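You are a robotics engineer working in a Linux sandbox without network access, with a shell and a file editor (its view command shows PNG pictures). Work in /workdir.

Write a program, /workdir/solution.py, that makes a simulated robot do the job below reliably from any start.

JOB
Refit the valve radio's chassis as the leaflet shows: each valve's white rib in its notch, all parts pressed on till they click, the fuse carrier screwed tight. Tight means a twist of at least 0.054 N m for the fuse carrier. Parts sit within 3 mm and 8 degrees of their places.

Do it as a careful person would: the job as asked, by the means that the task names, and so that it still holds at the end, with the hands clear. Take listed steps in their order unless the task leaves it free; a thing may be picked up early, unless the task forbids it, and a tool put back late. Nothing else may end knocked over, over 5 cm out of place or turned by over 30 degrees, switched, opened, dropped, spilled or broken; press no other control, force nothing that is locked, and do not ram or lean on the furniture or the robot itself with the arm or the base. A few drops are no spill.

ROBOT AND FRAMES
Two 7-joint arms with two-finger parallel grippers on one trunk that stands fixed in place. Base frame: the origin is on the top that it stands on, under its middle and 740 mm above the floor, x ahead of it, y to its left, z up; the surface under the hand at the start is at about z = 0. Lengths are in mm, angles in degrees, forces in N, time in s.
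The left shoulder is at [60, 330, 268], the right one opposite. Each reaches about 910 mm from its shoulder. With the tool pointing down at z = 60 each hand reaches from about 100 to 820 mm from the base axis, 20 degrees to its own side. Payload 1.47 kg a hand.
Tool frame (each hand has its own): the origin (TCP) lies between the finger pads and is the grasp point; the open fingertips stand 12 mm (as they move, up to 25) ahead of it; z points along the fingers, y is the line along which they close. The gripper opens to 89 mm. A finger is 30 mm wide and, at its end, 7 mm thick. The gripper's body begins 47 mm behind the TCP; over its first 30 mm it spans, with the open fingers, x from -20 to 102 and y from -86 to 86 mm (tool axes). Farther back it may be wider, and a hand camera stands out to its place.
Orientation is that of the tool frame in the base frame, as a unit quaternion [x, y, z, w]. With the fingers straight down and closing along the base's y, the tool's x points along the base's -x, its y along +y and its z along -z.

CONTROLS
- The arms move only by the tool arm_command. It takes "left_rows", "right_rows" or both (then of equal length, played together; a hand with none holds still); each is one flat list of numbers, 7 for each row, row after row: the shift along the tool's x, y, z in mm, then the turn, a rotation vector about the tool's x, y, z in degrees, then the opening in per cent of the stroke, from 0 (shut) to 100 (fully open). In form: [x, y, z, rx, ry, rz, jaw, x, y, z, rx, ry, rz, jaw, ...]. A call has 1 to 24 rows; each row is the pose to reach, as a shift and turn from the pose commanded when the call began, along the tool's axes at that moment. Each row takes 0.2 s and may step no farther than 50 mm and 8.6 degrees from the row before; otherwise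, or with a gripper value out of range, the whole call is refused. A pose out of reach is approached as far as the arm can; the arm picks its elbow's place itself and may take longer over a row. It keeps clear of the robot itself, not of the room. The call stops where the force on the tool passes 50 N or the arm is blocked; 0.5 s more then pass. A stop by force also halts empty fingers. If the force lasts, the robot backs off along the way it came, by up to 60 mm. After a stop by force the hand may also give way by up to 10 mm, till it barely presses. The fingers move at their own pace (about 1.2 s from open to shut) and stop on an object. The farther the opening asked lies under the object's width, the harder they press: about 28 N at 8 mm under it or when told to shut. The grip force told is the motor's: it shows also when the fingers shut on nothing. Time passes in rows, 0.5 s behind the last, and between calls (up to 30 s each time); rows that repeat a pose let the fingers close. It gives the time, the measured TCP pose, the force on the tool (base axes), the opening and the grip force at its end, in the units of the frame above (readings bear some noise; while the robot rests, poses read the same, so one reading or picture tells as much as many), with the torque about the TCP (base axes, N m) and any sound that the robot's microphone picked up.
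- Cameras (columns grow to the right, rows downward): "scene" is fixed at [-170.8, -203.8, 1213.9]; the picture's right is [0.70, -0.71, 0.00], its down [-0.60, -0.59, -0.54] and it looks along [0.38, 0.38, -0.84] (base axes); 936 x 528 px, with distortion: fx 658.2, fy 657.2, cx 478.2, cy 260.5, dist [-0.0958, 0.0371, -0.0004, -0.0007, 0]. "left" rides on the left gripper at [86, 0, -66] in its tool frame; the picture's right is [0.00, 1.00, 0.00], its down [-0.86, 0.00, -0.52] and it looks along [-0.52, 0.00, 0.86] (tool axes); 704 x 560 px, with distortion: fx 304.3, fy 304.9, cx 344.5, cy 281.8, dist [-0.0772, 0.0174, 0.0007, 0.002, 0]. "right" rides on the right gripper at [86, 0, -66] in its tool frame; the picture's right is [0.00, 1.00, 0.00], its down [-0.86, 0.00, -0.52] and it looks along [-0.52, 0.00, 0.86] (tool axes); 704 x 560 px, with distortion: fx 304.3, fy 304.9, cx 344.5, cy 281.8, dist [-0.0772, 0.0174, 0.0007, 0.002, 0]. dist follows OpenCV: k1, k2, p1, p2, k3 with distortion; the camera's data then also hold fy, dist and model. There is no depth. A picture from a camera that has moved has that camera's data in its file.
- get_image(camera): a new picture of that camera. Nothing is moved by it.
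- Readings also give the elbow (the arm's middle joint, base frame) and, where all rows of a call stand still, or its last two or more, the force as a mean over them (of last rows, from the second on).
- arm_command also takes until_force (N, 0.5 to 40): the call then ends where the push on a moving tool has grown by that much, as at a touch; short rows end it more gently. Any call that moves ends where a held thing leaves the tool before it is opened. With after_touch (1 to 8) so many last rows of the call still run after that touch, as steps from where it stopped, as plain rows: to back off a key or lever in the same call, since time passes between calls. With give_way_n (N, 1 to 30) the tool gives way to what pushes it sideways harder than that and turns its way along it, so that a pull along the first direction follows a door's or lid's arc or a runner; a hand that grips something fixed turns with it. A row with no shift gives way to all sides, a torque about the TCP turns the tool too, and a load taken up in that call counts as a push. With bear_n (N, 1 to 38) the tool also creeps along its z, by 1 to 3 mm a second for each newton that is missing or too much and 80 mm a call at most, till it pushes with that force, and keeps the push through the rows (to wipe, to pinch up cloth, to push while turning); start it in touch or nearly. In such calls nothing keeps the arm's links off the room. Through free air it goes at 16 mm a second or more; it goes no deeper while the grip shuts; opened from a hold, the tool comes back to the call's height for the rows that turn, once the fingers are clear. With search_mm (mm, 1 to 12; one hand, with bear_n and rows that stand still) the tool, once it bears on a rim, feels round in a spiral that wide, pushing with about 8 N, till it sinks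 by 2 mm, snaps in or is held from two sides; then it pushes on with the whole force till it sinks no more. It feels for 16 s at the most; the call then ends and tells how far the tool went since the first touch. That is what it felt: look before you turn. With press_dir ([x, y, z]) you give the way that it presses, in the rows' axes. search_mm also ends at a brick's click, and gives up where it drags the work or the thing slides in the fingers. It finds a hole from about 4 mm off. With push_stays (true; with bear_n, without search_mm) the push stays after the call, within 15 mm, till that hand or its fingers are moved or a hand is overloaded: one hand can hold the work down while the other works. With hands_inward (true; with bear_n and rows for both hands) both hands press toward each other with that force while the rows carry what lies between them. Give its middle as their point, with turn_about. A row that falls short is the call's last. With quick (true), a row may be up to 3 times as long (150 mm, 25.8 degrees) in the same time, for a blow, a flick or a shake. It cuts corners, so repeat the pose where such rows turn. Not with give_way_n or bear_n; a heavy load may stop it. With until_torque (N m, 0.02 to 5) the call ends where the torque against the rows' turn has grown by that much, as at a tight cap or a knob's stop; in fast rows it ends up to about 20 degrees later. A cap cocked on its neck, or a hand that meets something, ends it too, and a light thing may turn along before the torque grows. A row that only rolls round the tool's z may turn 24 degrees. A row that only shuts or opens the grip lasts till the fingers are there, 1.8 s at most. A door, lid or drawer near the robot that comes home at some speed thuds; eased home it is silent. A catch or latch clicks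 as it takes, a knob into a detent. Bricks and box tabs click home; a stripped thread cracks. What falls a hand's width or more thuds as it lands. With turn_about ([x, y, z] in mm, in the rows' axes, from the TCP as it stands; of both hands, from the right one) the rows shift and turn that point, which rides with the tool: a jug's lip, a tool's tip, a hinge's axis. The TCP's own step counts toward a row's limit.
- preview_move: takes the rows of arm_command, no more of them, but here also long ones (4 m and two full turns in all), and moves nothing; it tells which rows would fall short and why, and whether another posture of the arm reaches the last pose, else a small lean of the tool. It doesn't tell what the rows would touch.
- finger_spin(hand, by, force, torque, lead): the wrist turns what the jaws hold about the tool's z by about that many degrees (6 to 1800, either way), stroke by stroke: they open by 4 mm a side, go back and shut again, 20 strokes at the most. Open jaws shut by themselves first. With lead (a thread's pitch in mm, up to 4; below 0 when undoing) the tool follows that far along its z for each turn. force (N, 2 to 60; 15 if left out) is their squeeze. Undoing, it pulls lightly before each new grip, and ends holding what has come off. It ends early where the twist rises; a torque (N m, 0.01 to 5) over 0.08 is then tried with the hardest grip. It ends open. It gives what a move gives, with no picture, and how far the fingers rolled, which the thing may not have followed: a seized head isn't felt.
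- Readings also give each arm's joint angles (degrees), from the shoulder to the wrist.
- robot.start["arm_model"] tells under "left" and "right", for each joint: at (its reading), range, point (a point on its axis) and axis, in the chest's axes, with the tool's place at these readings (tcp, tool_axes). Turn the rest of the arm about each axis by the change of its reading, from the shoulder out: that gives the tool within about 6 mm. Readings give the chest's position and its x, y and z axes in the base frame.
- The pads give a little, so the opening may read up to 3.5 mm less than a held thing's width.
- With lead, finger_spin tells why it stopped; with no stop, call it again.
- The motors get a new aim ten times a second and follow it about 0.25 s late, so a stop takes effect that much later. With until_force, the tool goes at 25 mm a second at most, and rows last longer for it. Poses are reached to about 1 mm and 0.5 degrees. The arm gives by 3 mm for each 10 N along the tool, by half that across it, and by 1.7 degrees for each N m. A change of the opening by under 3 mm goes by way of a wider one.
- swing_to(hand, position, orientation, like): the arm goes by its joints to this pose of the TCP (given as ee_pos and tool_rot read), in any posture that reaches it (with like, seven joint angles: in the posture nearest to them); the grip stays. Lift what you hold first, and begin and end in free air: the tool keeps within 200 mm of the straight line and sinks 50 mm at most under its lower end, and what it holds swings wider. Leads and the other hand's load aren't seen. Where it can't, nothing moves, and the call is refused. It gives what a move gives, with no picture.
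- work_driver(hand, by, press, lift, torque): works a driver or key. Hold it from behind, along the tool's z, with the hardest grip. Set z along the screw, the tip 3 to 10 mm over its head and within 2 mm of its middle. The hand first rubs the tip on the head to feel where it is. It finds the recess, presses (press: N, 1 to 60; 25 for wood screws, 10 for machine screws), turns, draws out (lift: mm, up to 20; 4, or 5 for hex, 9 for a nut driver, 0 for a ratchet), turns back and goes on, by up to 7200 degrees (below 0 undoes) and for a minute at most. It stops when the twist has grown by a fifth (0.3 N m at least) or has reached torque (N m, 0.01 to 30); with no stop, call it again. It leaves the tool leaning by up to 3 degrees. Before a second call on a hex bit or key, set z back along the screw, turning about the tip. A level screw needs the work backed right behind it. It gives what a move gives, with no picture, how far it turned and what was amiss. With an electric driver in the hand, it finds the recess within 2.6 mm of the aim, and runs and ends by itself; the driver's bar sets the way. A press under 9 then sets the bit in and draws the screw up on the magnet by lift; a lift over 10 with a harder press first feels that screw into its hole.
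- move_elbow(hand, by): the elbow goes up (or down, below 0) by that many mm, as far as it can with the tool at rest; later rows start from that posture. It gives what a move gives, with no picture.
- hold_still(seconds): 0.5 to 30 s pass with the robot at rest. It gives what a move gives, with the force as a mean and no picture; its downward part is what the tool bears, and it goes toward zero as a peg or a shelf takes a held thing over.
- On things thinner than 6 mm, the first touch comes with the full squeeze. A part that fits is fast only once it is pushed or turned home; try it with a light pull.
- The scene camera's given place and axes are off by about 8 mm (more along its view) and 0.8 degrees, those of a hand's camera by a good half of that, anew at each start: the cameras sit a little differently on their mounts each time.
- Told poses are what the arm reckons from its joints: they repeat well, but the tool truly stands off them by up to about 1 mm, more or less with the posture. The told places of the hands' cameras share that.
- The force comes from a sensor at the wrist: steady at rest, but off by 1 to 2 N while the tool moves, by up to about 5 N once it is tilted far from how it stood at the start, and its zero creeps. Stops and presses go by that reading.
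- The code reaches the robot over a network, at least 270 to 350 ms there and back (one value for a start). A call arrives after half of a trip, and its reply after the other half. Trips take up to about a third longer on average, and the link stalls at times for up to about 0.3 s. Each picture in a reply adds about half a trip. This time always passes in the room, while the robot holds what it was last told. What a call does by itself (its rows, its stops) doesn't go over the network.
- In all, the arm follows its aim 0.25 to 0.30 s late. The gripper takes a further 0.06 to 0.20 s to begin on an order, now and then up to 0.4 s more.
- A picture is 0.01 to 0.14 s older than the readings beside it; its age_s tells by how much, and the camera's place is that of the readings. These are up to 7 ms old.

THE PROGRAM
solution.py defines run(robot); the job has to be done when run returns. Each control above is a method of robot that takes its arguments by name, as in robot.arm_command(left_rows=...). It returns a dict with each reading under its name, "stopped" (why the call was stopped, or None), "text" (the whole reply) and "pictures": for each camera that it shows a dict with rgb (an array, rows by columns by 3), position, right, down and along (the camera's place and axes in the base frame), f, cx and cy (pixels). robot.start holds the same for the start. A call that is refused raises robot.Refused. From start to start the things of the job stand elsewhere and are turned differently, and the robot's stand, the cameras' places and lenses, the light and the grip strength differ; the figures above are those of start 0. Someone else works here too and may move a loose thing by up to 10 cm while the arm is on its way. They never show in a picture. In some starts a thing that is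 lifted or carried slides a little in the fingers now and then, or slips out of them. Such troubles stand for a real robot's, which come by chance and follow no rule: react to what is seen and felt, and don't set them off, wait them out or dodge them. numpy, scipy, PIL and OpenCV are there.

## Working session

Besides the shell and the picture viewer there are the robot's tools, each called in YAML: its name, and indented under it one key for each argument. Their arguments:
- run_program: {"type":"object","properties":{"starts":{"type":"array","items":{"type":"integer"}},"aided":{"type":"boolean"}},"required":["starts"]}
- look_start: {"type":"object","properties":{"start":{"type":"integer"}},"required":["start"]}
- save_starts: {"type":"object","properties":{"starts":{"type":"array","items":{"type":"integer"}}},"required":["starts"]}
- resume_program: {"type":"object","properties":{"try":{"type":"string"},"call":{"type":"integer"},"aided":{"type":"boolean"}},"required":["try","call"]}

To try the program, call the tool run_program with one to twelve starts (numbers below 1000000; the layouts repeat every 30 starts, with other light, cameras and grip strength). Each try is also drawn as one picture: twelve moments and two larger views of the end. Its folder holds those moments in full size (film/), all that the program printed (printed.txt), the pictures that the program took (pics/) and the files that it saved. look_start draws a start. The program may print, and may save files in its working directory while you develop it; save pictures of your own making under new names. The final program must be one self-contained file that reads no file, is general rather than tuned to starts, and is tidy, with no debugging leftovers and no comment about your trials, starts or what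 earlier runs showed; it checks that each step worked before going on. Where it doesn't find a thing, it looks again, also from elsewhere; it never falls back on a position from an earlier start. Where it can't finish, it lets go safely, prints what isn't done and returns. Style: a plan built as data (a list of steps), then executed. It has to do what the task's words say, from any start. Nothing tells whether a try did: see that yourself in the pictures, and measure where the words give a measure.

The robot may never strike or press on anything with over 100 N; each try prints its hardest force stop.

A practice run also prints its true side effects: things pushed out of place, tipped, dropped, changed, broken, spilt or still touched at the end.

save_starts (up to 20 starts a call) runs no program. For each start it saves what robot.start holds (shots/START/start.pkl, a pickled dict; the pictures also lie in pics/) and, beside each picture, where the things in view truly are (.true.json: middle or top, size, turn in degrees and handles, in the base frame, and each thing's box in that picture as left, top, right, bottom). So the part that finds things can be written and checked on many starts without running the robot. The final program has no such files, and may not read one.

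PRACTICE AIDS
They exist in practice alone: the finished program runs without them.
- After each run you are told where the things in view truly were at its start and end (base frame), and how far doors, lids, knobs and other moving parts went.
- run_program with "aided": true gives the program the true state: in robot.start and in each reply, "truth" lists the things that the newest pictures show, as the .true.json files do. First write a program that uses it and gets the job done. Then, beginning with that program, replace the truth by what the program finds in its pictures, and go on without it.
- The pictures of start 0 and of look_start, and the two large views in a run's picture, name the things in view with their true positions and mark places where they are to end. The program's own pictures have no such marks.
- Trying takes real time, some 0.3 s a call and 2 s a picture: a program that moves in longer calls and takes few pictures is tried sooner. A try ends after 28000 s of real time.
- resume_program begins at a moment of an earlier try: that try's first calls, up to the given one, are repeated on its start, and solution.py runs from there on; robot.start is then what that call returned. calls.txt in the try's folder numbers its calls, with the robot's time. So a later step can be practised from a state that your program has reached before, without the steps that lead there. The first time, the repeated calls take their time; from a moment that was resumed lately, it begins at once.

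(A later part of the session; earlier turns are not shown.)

run_program:
  starts: [0,1,2,3,4,5,6,7,8,9,10,11]
  aided: true

```text
start 0: the program ran to its end; ended at 128 s after 75 calls; force stops 0; side effects: none; picture: runs/008_start0/film.png
truly, at the start (base frame, mm): radio chassis middle [332.0, 370.0, 48.0], turned -90.0 degrees; red valve middle [134.0, 658.0, 38.0], turned 126.0 degrees; screening can middle [585.0, 51.0, 32.0], turned -170.0 degrees; gold valve middle [237.0, 633.0, 38.0], turned 68.0 degrees; screening can middle [343.0, 63.0, 32.0], turned 115.0 degrees; blue valve middle [65.0, 724.0, 38.0], turned 176.0 degrees; screening can middle [209.0, -1.0, 32.0], turned -3.0 degrees; square filter can middle [484.0, 89.0, 26.0], turned 36.0 degrees; square filter can middle [196.0, 108.0, 26.0], turned 114.0 degrees; black valve middle [503.0, 616.0, 48.0], turned -62.0 degrees; silver valve middle [472.0, 854.0, 46.0], turned 46.0 degrees; orange capacitor middle [462.0, 30.0, 29.0], turned -27.0 degrees; orange capacitor middle [278.0, 106.0, 29.0], turned 20.0 degrees; fuse carrier middle [63.0, 556.0, 14.0], turned 177.0 degrees; white voltage link middle [482.0, 186.0, 12.0], turned -59.0 degrees; green wave coil middle [290.0, 627.0, 18.0], turned -11.0 degrees
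truly, at the end (base frame, mm): radio chassis middle [332.0, 370.0, 48.0], turned -90.0 degrees; red valve middle [134.0, 658.0, 38.0], turned 126.0 degrees; screening can middle [585.0, 51.0, 32.0], turned -170.0 degrees; gold valve middle [237.0, 633.0, 38.0], turned 68.0 degrees; screening can middle [343.0, 63.0, 32.0], turned 115.0 degrees; blue valve middle [65.0, 724.0, 38.0], turned 176.0 degrees; screening can middle [209.0, -1.0, 32.0], turned -3.0 degrees; square filter can middle [484.0, 89.0, 26.0], turned 36.0 degrees; square filter can middle [196.0, 108.0, 26.0], turned 114.0 degrees; black valve middle [503.0, 616.0, 48.0], turned -62.0 degrees; silver valve middle [472.0, 854.0, 46.0], turned 46.0 degrees; orange capacitor middle [462.0, 30.0, 29.0], turned -27.0 degrees; orange capacitor middle [278.0, 106.0, 29.0], turned 20.0 degrees; fuse carrier middle [63.0, 556.0, 14.0], turned 177.0 degrees; white voltage link middle [482.0, 186.0, 12.0], turned -59.0 degrees; green wave coil middle [290.0, 627.0, 18.0], turned -11.0 degrees
24 views 127.2

start 1: the program ran to its end; ended at 134 s after 80 calls; force stops 0; side effects: none; picture: runs/008_start1/film.png
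truly, at the start (base frame, mm): radio chassis middle [340.0, 100.0, 48.0], turned -90.0 degrees; red valve middle [170.0, 408.0, 14.0], turned 129.0 degrees; screening can middle [513.0, -166.0, 32.0], turned -6.0 degrees; gold valve middle [280.0, 411.0, 38.0], turned 11.0 degrees; screening can middle [109.0, -210.0, 32.0], turned 75.0 degrees; screening can middle [215.0, -183.0, 32.0], turned 54.0 degrees; square filter can middle [192.0, 118.0, 26.0], turned 143.0 degrees; square filter can middle [315.0, -257.0, 26.0], turned -102.0 degrees; black valve middle [503.0, 350.0, 48.0], turned -85.0 degrees; silver valve middle [243.0, 311.0, 46.0], turned 94.0 degrees; orange capacitor middle [100.0, -9.0, 29.0], turned 77.0 degrees; orange capacitor middle [305.0, -173.0, 29.0], turned -139.0 degrees; fuse carrier middle [481.0, 153.0, 14.0], turned -62.0 degrees; white voltage link middle [380.0, -303.0, 12.0], turned 8.0 degrees; green wave coil middle [328.0, 412.0, 18.0], turned -178.0 degrees; yellow wave coil middle [174.0, 235.0, 18.0], turned -139.0 degrees
truly, at the end (base frame, mm): radio chassis middle [340.0, 100.0, 48.0], turned -90.0 degrees; red valve middle [170.0, 408.0, 14.0], turned 129.0 degrees; screening can middle [513.0, -166.0, 32.0], turned -6.0 degrees; gold valve middle [280.0, 411.0, 38.0], turned 11.0 degrees; screening can middle [109.0, -210.0, 32.0], turned 75.0 degrees; blue valve middle [43.0, 429.0, 38.0], turned 2.0 degrees; screening can middle [215.0, -183.0, 32.0], turned 54.0 degrees; square filter can middle [192.0, 118.0, 26.0], turned 143.0 degrees; square filter can middle [315.0, -257.0, 26.0], turned -102.0 degrees; black valve middle [503.0, 350.0, 48.0], turned -85.0 degrees; silver valve middle [243.0, 311.0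, 46.0], turned 94.0 degrees; orange capacitor middle [100.0, -9.0, 29.0], turned 77.0 degrees; orange capacitor middle [305.0, -173.0, 29.0], turned -139.0 degrees; fuse carrier middle [481.0, 153.0, 14.0], turned -62.0 degrees; white voltage link middle [380.0, -303.0, 12.0], turned 8.0 degrees; green wave coil middle [328.0, 412.0, 18.0], turned -178.0 degrees
26 views 132.9

start 2: the program ran to its end; ended at 129 s after 80 calls; force stops 0; side effects: none; picture: runs/008_start2/film.png
truly, at the start (base frame, mm): radio chassis middle [340.0, 150.0, 48.0], turned -90.0 degrees; red valve middle [454.0, 438.0, 38.0], turned 111.0 degrees; screening can middle [421.0, -183.0, 32.0], turned 22.0 degrees; gold valve middle [475.0, 173.0, 38.0], turned 91.0 degrees; screening can middle [136.0, -137.0, 32.0], turned 38.0 degrees; blue valve middle [331.0, 457.0, 38.0], turned 81.0 degrees; screening can middle [410.0, -72.0, 32.0], turned -6.0 degrees; square filter can middle [354.0, -208.0, 26.0], turned -51.0 degrees; square filter can middle [255.0, -71.0, 26.0], turned -136.0 degrees; black valve middle [237.0, 650.0, 48.0], turned 169.0 degrees; silver valve middle [554.0, 577.0, 46.0], turned 36.0 degrees; orange capacitor middle [426.0, -270.0, 29.0], turned -7.0 degrees; orange capacitor middle [358.0, -143.0, 29.0], turned 175.0 degrees; fuse carrier middle [178.0, 345.0, 14.0], turned 76.0 degrees; white voltage link middle [578.0, -14.0, 12.0], turned -165.0 degrees; green wave coil middle [225.0, 365.0, 18.0], turned 51.0 degrees
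truly, at the end (base frame, mm): radio chassis middle [340.0, 150.0, 48.0], turned -90.0 degrees; red valve middle [454.0, 438.0, 38.0], turned 111.0 degrees; screening can middle [421.0, -183.0, 32.0], turned 22.0 degrees; gold valve middle [475.0, 173.0, 38.0], turned 91.0 degrees; screening can middle [136.0, -137.0, 32.0], turned 38.0 degrees; blue valve middle [331.0, 457.0, 38.0], turned 81.0 degrees; screening can middle [410.0, -72.0, 32.0], turned -6.0 degrees; square filter can middle [354.0, -208.0, 26.0], turned -51.0 degrees; square filter can middle [255.0, -71.0, 26.0], turned -136.0 degrees; orange capacitor middle [426.0, -270.0, 29.0], turned -7.0 degrees; orange capacitor middle [358.0, -143.0, 29.0], turned 175.0 degrees; fuse carrier middle [178.0, 345.0, 14.0], turned 76.0 degrees; white voltage link middle [578.0, -14.0, 12.0], turned -165.0 degrees; green wave coil middle [225.0, 365.0, 18.0], turned 51.0 degrees; yellow wave coil middle [245.0, 531.0, 18.0], turned 145.0 degrees; purple wave coil middle [166.0, 479.0, 18.0], turned -33.0 degrees
26 views 128.3

start 3: the program ran to its end; ended at 124 s after 80 calls; force stops 0; side effects: none; picture: runs/008_start3/film.png
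truly, at the start (base frame, mm): radio chassis middle [209.0, 23.0, 48.0], turned -89.0 degrees; red valve middle [442.0, 110.0, 38.0], turned -70.0 degrees; screening can middle [382.0, 16.0, 32.0], turned 89.0 degrees; gold valve middle [125.0, 443.0, 38.0], turned -111.0 degrees; screening can middle [515.0, -232.0, 32.0], turned 35.0 degrees; blue valve middle [250.0, 368.0, 38.0], turned -22.0 degrees; screening can middle [253.0, -214.0, 32.0], turned -76.0 degrees; square filter can middle [325.0, -208.0, 26.0], turned -123.0 degrees; square filter can middle [407.0, -176.0, 26.0], turned 147.0 degrees; black valve middle [364.0, 249.0, 48.0], turned -89.0 degrees; silver valve middle [389.0, 172.0, 46.0], turned -134.0 degrees; orange capacitor middle [458.0, -45.0, 29.0], turned -177.0 degrees; orange capacitor middle [346.0, -275.0, 29.0], turned -86.0 degrees; fuse carrier middle [175.0, 285.0, 14.0], turned -65.0 degrees; white voltage link middle [364.0, -41.0, 12.0], turned 137.0 degrees; green wave coil middle [264.0, 257.0, 18.0], turned 159.0 degrees
truly, at the end (base frame, mm): radio chassis middle [209.0, 23.0, 48.0], turned -89.0 degrees; red valve middle [442.0, 110.0, 38.0], turned -70.0 degrees; screening can middle [382.0, 16.0, 32.0], turned 89.0 degrees; screening can middle [515.0, -232.0, 32.0], turned 35.0 degrees; blue valve middle [250.0, 368.0, 38.0], turned -22.0 degrees; square filter can middle [325.0, -208.0, 26.0], turned -123.0 degrees; square filter can middle [407.0, -176.0, 26.0], turned 147.0 degrees; black valve middle [364.0, 249.0, 48.0], turned -89.0 degrees; silver valve middle [389.0, 172.0, 46.0], turned -134.0 degrees; orange capacitor middle [458.0, -45.0, 29.0], turned -177.0 degrees; orange capacitor middle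 [346.0, -275.0, 29.0], turned -86.0 degrees; fuse carrier middle [175.0, 285.0, 14.0], turned -65.0 degrees; white voltage link middle [364.0, -41.0, 12.0], turned 137.0 degrees; green wave coil middle [264.0, 257.0, 18.0], turned 159.0 degrees; yellow wave coil middle [323.0, 317.0, 18.0], turned 9.0 degrees; purple wave coil middle [220.0, 279.0, 18.0], turned 14.0 degrees
26 views 123.6

start 4: the program ran to its end; ended at 136 s after 81 calls; force stops 0; side effects: none; picture: runs/008_start4/film.png
truly, at the start (base frame, mm): radio chassis middle [305.0, 175.0, 48.0], turned -88.0 degrees; red valve middle [409.0, 410.0, 38.0], turned -59.0 degrees; screening can middle [435.0, -90.0, 32.0], turned -171.0 degrees; gold valve middle [63.0, 197.0, 38.0], turned -61.0 degrees; screening can middle [206.0, -55.0, 32.0], turned -51.0 degrees; screening can middle [99.0, 44.0, 32.0], turned 122.0 degrees; square filter can middle [130.0, 125.0, 26.0], turned -23.0 degrees; square filter can middle [49.0, -181.0, 26.0], turned 55.0 degrees; black valve middle [326.0, 458.0, 48.0], turned 179.0 degrees; orange capacitor middle [544.0, -123.0, 29.0], turned -60.0 degrees; orange capacitor middle [267.0, -90.0, 29.0], turned 118.0 degrees; fuse carrier middle [212.0, 512.0, 14.0], turned -95.0 degrees; white voltage link middle [348.0, -113.0, 12.0], turned 34.0 degrees; green wave coil middle [163.0, 486.0, 18.0], turned 174.0 degrees; yellow wave coil middle [272.0, 487.0, 18.0], turned 51.0 degrees; purple wave coil middle [433.0, 475.0, 18.0], turned -179.0 degrees
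truly, at the end (base frame, mm): radio chassis middle [305.0, 175.0, 48.0], turned -88.0 degrees; red valve middle [409.0, 410.0, 38.0], turned -59.0 degrees; screening can middle [435.0, -90.0, 32.0], turned -171.0 degrees; gold valve middle [63.0, 197.0, 38.0], turned -61.0 degrees; screening can middle [206.0, -55.0, 32.0], turned -51.0 degrees; blue valve middle [67.0, 453.0, 38.0], turned -4.0 degrees; screening can middle [99.0, 44.0, 32.0], turned 122.0 degrees; square filter can middle [130.0, 125.0, 26.0], turned -23.0 degrees; square filter can middle [49.0, -181.0, 26.0], turned 55.0 degrees; black valve middle [326.0, 458.0, 48.0], turned 179.0 degrees; orange capacitor middle [544.0, -123.0, 29.0], turned -60.0 degrees; orange capacitor middle [267.0, -90.0, 29.0], turned 118.0 degrees; fuse carrier middle [212.0, 512.0, 14.0], turned -95.0 degrees; white voltage link middle [348.0, -113.0, 12.0], turned 34.0 degrees; green wave coil middle [163.0, 486.0, 18.0], turned 174.0 degrees; yellow wave coil middle [272.0, 487.0, 18.0], turned 51.0 degrees
the left arm finds no clear way
26 views 135.3

start 5: the program ran to its end; ended at 139 s after 80 calls; force stops 0; side effects: none; picture: runs/008_start5/film.png
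truly, at the start (base frame, mm): radio chassis middle [264.0, 145.0, 48.0], turned -91.0 degrees; red valve middle [96.0, 238.0, 38.0], turned 134.0 degrees; screening can middle [72.0, 173.0, 32.0], turned 80.0 degrees; gold valve middle [233.0, 533.0, 38.0], turned -64.0 degrees; screening can middle [403.0, -79.0, 32.0], turned -111.0 degrees; blue valve middle [478.0, 415.0, 38.0], turned -149.0 degrees; screening can middle [416.0, -257.0, 32.0], turned 173.0 degrees; square filter can middle [370.0, -164.0, 26.0], turned -87.0 degrees; square filter can middle [240.0, -189.0, 26.0], turned 95.0 degrees; black valve middle [309.0, 422.0, 48.0], turned -78.0 degrees; silver valve middle [490.0, 487.0, 46.0], turned 97.0 degrees; orange capacitor middle [347.0, -93.0, 29.0], turned 79.0 degrees; orange capacitor middle [299.0, -256.0, 29.0], turned 10.0 degrees; fuse carrier middle [214.0, 459.0, 14.0], turned 8.0 degrees; white voltage link middle [322.0, -205.0, 12.0], turned 138.0 degrees; green wave coil middle [422.0, 184.0, 18.0], turned -179.0 degrees
truly, at the end (base frame, mm): radio chassis middle [264.0, 145.0, 48.0], turned -91.0 degrees; red valve middle [96.0, 238.0, 38.0], turned 134.0 degrees; screening can middle [72.0, 173.0, 32.0], turned 80.0 degrees; gold valve middle [233.0, 533.0, 38.0], turned -64.0 degrees; screening can middle [403.0, -79.0, 32.0], turned -111.0 degrees; blue valve middle [478.0, 415.0, 38.0], turned -149.0 degrees; screening can middle [416.0, -257.0, 32.0], turned 173.0 degrees; square filter can middle [370.0, -164.0, 26.0], turned -87.0 degrees; square filter can middle [240.0, -189.0, 26.0], turned 95.0 degrees; black valve middle [309.0, 422.0, 48.0], turned -78.0 degrees; silver valve middle [490.0, 487.0,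 46.0], turned 97.0 degrees; orange capacitor middle [347.0, -93.0, 29.0], turned 79.0 degrees; orange capacitor middle [299.0, -256.0, 29.0], turned 10.0 degrees; fuse carrier middle [214.0, 459.0, 14.0], turned 8.0 degrees; white voltage link middle [322.0, -205.0, 12.0], turned 138.0 degrees; green wave coil middle [422.0, 184.0, 18.0], turned -179.0 degrees
26 views 138.4

start 6: the program ran to its end; ended at 130 s after 80 calls; force stops 0; side effects: none; picture: runs/008_start6/film.png
truly, at the start (base frame, mm): radio chassis middle [340.0, 50.0, 48.0], turned -90.0 degrees; red valve middle [118.0, 104.0, 38.0], turned 102.0 degrees; screening can middle [457.0, -234.0, 32.0], turned -100.0 degrees; gold valve middle [312.0, 296.0, 38.0], turned 141.0 degrees; screening can middle [306.0, -319.0, 32.0], turned -96.0 degrees; blue valve middle [373.0, 298.0, 38.0], turned 56.0 degrees; screening can middle [344.0, -185.0, 32.0], turned -105.0 degrees; square filter can middle [158.0, -227.0, 26.0], turned 171.0 degrees; square filter can middle [105.0, -125.0, 26.0], turned -2.0 degrees; black valve middle [105.0, 214.0, 48.0], turned -179.0 degrees; silver valve middle [289.0, 483.0, 46.0], turned 82.0 degrees; orange capacitor middle [190.0, -3.0, 29.0], turned 157.0 degrees; orange capacitor middle [135.0, -41.0, 29.0], turned -80.0 degrees; fuse carrier middle [266.0, 534.0, 14.0], turned 91.0 degrees; white voltage link middle [503.0, -301.0, 12.0], turned -142.0 degrees; green wave coil middle [520.0, 407.0, 18.0], turned -93.0 degrees
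truly, at the end (base frame, mm): radio chassis middle [340.0, 50.0, 48.0], turned -90.0 degrees; red valve middle [118.0, 104.0, 38.0], turned 102.0 degrees; screening can middle [457.0, -234.0, 32.0], turned -100.0 degrees; gold valve middle [312.0, 296.0, 38.0], turned 141.0 degrees; screening can middle [306.0, -319.0, 32.0], turned -96.0 degrees; blue valve middle [373.0, 298.0, 38.0], turned 56.0 degrees; screening can middle [344.0, -185.0, 32.0], turned -105.0 degrees; square filter can middle [158.0, -227.0, 26.0], turned 171.0 degrees; square filter can middle [105.0, -125.0, 26.0], turned -2.0 degrees; black valve middle [105.0, 214.0, 48.0], turned -179.0 degrees; silver valve middle [289.0, 483.0, 46.0], turned 82.0 degrees; orange capacitor middle [190.0, -3.0, 29.0], turned 157.0 degrees; orange capacitor middle [135.0, -41.0, 29.0], turned -80.0 degrees; fuse carrier middle [266.0, 534.0, 14.0], turned 91.0 degrees; white voltage link middle [503.0, -301.0, 12.0], turned -142.0 degrees; green wave coil middle [520.0, 407.0, 18.0], turned -93.0 degrees
the left arm finds no clear way
26 views 128.9

start 7: the program ran to its end; ended at 125 s after 78 calls; force stops 0; side effects: none; picture: runs/008_start7/film.png
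truly, at the start (base frame, mm): radio chassis middle [290.0, 100.0, 48.0], turned -90.0 degrees; red valve middle [389.0, 390.0, 38.0], turned 15.0 degrees; screening can middle [48.0, -159.0, 32.0], turned -23.0 degrees; gold valve middle [327.0, 401.0, 38.0], turned -38.0 degrees; screening can middle [321.0, -136.0, 32.0], turned -179.0 degrees; blue valve middle [-14.0, 448.0, 38.0], turned -76.0 degrees; screening can middle [522.0, -172.0, 32.0], turned -21.0 degrees; square filter can middle [136.0, 43.0, 26.0], turned 25.0 degrees; square filter can middle [118.0, -89.0, 26.0], turned 133.0 degrees; black valve middle [218.0, 344.0, 48.0], turned -165.0 degrees; silver valve middle [239.0, 460.0, 46.0], turned -79.0 degrees; orange capacitor middle [415.0, -132.0, 29.0], turned 27.0 degrees; orange capacitor middle [399.0, -219.0, 29.0], turned -147.0 degrees; white voltage link middle [198.0, -147.0, 12.0], turned -78.0 degrees; green wave coil middle [294.0, 558.0, 18.0], turned -57.0 degrees; yellow wave coil middle [218.0, 537.0, 18.0], turned 32.0 degrees
truly, at the end (base frame, mm): radio chassis middle [290.0, 100.0, 48.0], turned -90.0 degrees; red valve middle [389.0, 390.0, 38.0], turned 15.0 degrees; screening can middle [48.0, -159.0, 32.0], turned -23.0 degrees; gold valve middle [327.0, 401.0, 38.0], turned -38.0 degrees; screening can middle [321.0, -136.0, 32.0], turned -179.0 degrees; blue valve middle [-14.0, 448.0, 38.0], turned -76.0 degrees; screening can middle [522.0, -172.0, 32.0], turned -21.0 degrees; square filter can middle [136.0, 43.0, 26.0], turned 25.0 degrees; square filter can middle [118.0, -89.0, 26.0], turned 133.0 degrees; black valve middle [218.0, 344.0, 48.0], turned -165.0 degrees; silver valve middle [239.0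, 460.0, 46.0], turned -79.0 degrees; orange capacitor middle [415.0, -132.0, 29.0], turned 27.0 degrees; orange capacitor middle [399.0, -219.0, 29.0], turned -147.0 degrees; fuse carrier middle [122.0, 436.0, 14.0], turned 62.0 degrees; white voltage link middle [198.0, -147.0, 12.0], turned -78.0 degrees; green wave coil middle [294.0, 558.0, 18.0], turned -57.0 degrees
the left arm finds no clear way
the left arm finds no clear way
the left arm finds no clear way
the left arm finds no clear way
the left arm finds no clear way
the left arm finds no clear way
the left arm finds no clear way
the left arm finds no clear way
25 views 124.2

start 8: the program ran to its end; ended at 129 s after 80 calls; force stops 0; side effects: none; picture: runs/008_start8/film.png
truly, at the start (base frame, mm): radio chassis middle [340.0, 100.0, 48.0], turned -90.0 degrees; red valve middle [293.0, 430.0, 38.0], turned 174.0 degrees; screening can middle [359.0, -261.0, 32.0], turned -98.0 degrees; gold valve middle [379.0, 432.0, 38.0], turned 170.0 degrees; screening can middle [182.0, -162.0, 32.0], turned 18.0 degrees; blue valve middle [484.0, 206.0, 38.0], turned -177.0 degrees; screening can middle [107.0, -38.0, 32.0], turned -116.0 degrees; square filter can middle [334.0, -128.0, 26.0], turned -30.0 degrees; square filter can middle [545.0, -222.0, 26.0], turned 165.0 degrees; black valve middle [102.0, 110.0, 48.0], turned 68.0 degrees; silver valve middle [381.0, 337.0, 46.0], turned 80.0 degrees; orange capacitor middle [437.0, -117.0, 29.0], turned -93.0 degrees; orange capacitor middle [644.0, -211.0, 29.0], turned 90.0 degrees; fuse carrier middle [468.0, 408.0, 14.0], turned -42.0 degrees; white voltage link middle [200.0, -83.0, 12.0], turned -73.0 degrees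; green wave coil middle [292.0, 494.0, 18.0], turned 98.0 degrees
truly, at the end (base frame, mm): radio chassis middle [340.0, 100.0, 48.0], turned -90.0 degrees; red valve middle [293.0, 430.0, 38.0], turned 174.0 degrees; screening can middle [359.0, -261.0, 32.0], turned -98.0 degrees; gold valve middle [379.0, 432.0, 38.0], turned 170.0 degrees; screening can middle [182.0, -162.0, 32.0], turned 18.0 degrees; blue valve middle [484.0, 206.0, 38.0], turned -177.0 degrees; screening can middle [107.0, -38.0, 32.0], turned -116.0 degrees; square filter can middle [334.0, -128.0, 26.0], turned -30.0 degrees; square filter can middle [545.0, -222.0, 26.0], turned 165.0 degrees; black valve middle [102.0, 110.0, 48.0], turned 68.0 degrees; silver valve middle [381.0, 337.0, 46.0], turned 80.0 degrees; orange capacitor middle [437.0, -117.0, 29.0], turned -93.0 degrees; fuse carrier middle [468.0, 408.0, 14.0], turned -42.0 degrees; white voltage link middle [200.0, -83.0, 12.0], turned -73.0 degrees; green wave coil middle [292.0, 494.0, 18.0], turned 98.0 degrees; yellow wave coil middle [454.0, 365.0, 18.0], turned 91.0 degrees
26 views 128.5

start 9: the program ran to its end; ended at 127 s after 80 calls; force stops 0; side effects: none; picture: runs/008_start9/film.png
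truly, at the start (base frame, mm): radio chassis middle [266.0, 69.0, 48.0], turned 6.0 degrees; red valve middle [384.0, 263.0, 38.0], turned 110.0 degrees; screening can middle [570.0, -196.0, 32.0], turned 115.0 degrees; gold valve middle [271.0, 250.0, 38.0], turned -64.0 degrees; screening can middle [178.0, -156.0, 32.0], turned -11.0 degrees; blue valve middle [340.0, 514.0, 38.0], turned 5.0 degrees; screening can middle [367.0, -314.0, 32.0], turned -163.0 degrees; square filter can middle [348.0, -102.0, 26.0], turned -169.0 degrees; square filter can middle [388.0, -240.0, 26.0], turned -102.0 degrees; black valve middle [331.0, 432.0, 48.0], turned -92.0 degrees; silver valve middle [249.0, 394.0, 46.0], turned 85.0 degrees; orange capacitor middle [519.0, -260.0, 29.0], turned 48.0 degrees; orange capacitor middle [246.0, -209.0, 29.0], turned -22.0 degrees; fuse carrier middle [363.0, 380.0, 14.0], turned 126.0 degrees; white voltage link middle [299.0, -88.0, 12.0], turned -101.0 degrees; green wave coil middle [237.0, 462.0, 18.0], turned 180.0 degrees
truly, at the end (base frame, mm): radio chassis middle [266.0, 69.0, 48.0], turned 6.0 degrees; red valve middle [384.0, 263.0, 38.0], turned 110.0 degrees; screening can middle [570.0, -196.0, 32.0], turned 115.0 degrees; gold valve middle [271.0, 250.0, 38.0], turned -64.0 degrees; screening can middle [178.0, -156.0, 32.0], turned -11.0 degrees; blue valve middle [340.0, 514.0, 38.0], turned 5.0 degrees; screening can middle [367.0, -314.0, 32.0], turned -163.0 degrees; square filter can middle [348.0, -102.0, 26.0], turned -169.0 degrees; square filter can middle [388.0, -240.0, 26.0], turned -102.0 degrees; black valve middle [331.0, 432.0, 48.0], turned -92.0 degrees; silver valve middle [249.0,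 394.0, 46.0], turned 85.0 degrees; orange capacitor middle [519.0, -260.0, 29.0], turned 48.0 degrees; orange capacitor middle [246.0, -209.0, 29.0], turned -22.0 degrees; fuse carrier middle [363.0, 380.0, 14.0], turned 126.0 degrees; white voltage link middle [299.0, -88.0, 12.0], turned -101.0 degrees; green wave coil middle [237.0, 462.0, 18.0], turned 180.0 degrees
26 views 126.6

start 10: the program ran to its end; ended at 135 s after 82 calls; force stops 0; side effects: none; picture: runs/008_start10/film.png
truly, at the start (base frame, mm): radio chassis middle [301.0, 253.0, 48.0], turned 81.0 degrees; red valve middle [135.0, 487.0, 38.0], turned -175.0 degrees; screening can middle [466.0, -188.0, 32.0], turned -35.0 degrees; gold valve middle [194.0, 538.0, 38.0], turned 10.0 degrees; screening can middle [388.0, -33.0, 32.0], turned -107.0 degrees; blue valve middle [361.0, 519.0, 38.0], turned -10.0 degrees; screening can middle [254.0, -91.0, 32.0], turned 141.0 degrees; square filter can middle [146.0, 30.0, 26.0], turned -3.0 degrees; square filter can middle [387.0, -153.0, 26.0], turned -176.0 degrees; black valve middle [42.0, 503.0, 48.0], turned -26.0 degrees; silver valve middle [269.0, 593.0, 46.0], turned 62.0 degrees; orange capacitor middle [326.0, -7.0, 29.0], turned -51.0 degrees; orange capacitor middle [207.0, 14.0, 29.0], turned -50.0 degrees; fuse carrier middle [513.0, 459.0, 14.0], turned -34.0 degrees; white voltage link middle [430.0, 20.0, 12.0], turned -68.0 degrees; green wave coil middle [68.0, 173.0, 18.0], turned -57.0 degrees
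truly, at the end (base frame, mm): radio chassis middle [301.0, 253.0, 48.0], turned 81.0 degrees; red valve middle [135.0, 487.0, 38.0], turned -175.0 degrees; screening can middle [466.0, -188.0, 32.0], turned -35.0 degrees; gold valve middle [194.0, 538.0, 38.0], turned 10.0 degrees; screening can middle [388.0, -33.0, 32.0], turned -107.0 degrees; blue valve middle [361.0, 519.0, 38.0], turned -10.0 degrees; screening can middle [254.0, -91.0, 32.0], turned 141.0 degrees; square filter can middle [146.0, 30.0, 26.0], turned -3.0 degrees; square filter can middle [387.0, -153.0, 26.0], turned -176.0 degrees; black valve middle [42.0, 503.0, 48.0], turned -26.0 degrees; silver valve middle [269.0, 593.0, 46.0], turned 62.0 degrees; orange capacitor middle [326.0, -7.0, 29.0], turned -51.0 degrees; orange capacitor middle [207.0, 14.0, 29.0], turned -50.0 degrees; fuse carrier middle [513.0, 459.0, 14.0], turned -34.0 degrees; white voltage link middle [430.0, 20.0, 12.0], turned -68.0 degrees; green wave coil middle [68.0, 173.0, 18.0], turned -57.0 degrees
26 views 134.2

start 11: the program ran to its end; ended at 129 s after 77 calls; force stops 0; side effects: none; picture: runs/008_start11/film.png
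truly, at the start (base frame, mm): radio chassis middle [291.0, 45.0, 48.0], turned 1.0 degrees; red valve middle [243.0, 398.0, 38.0], turned -175.0 degrees; gold valve middle [412.0, 299.0, 38.0], turned 35.0 degrees; screening can middle [431.0, -342.0, 32.0], turned -141.0 degrees; blue valve middle [452.0, 381.0, 38.0], turned -80.0 degrees; screening can middle [394.0, -239.0, 32.0], turned -89.0 degrees; square filter can middle [220.0, -138.0, 26.0], turned -44.0 degrees; square filter can middle [566.0, -355.0, 26.0], turned 153.0 degrees; black valve middle [337.0, 373.0, 48.0], turned 94.0 degrees; silver valve middle [588.0, 332.0, 46.0], turned -118.0 degrees; orange capacitor middle [413.0, -101.0, 29.0], turned 32.0 degrees; orange capacitor middle [16.0, -180.0, 29.0], turned 173.0 degrees; fuse carrier middle [285.0, 209.0, 14.0], turned -72.0 degrees; white voltage link middle [361.0, -173.0, 12.0], turned -89.0 degrees; green wave coil middle [220.0, 328.0, 18.0], turned -29.0 degrees; yellow wave coil middle [384.0, 202.0, 18.0], turned -139.0 degrees
truly, at the end (base frame, mm): radio chassis middle [291.0, 45.0, 48.0], turned 1.0 degrees; red valve middle [243.0, 398.0, 38.0], turned -175.0 degrees; screening can middle [133.0, -129.0, 32.0], turned -68.0 degrees; gold valve middle [412.0, 299.0, 38.0], turned 35.0 degrees; screening can middle [431.0, -342.0, 32.0], turned -141.0 degrees; blue valve middle [452.0, 381.0, 38.0], turned -80.0 degrees; screening can middle [394.0, -239.0, 32.0], turned -89.0 degrees; square filter can middle [220.0, -138.0, 26.0], turned -44.0 degrees; square filter can middle [566.0, -355.0, 26.0], turned 153.0 degrees; black valve middle [337.0, 373.0, 48.0], turned 94.0 degrees; silver valve middle [588.0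, 332.0, 46.0], turned -118.0 degrees; orange capacitor middle [413.0, -101.0, 29.0], turned 32.0 degrees; orange capacitor middle [16.0, -180.0, 29.0], turned 173.0 degrees; fuse carrier middle [285.0, 209.0, 14.0], turned -72.0 degrees; white voltage link middle [361.0, -173.0, 12.0], turned -89.0 degrees; green wave coil middle [220.0, 328.0, 18.0], turned -29.0 degrees
the right arm finds no clear way
the right arm finds no clear way
the right arm finds no clear way
25 views 128.8
```

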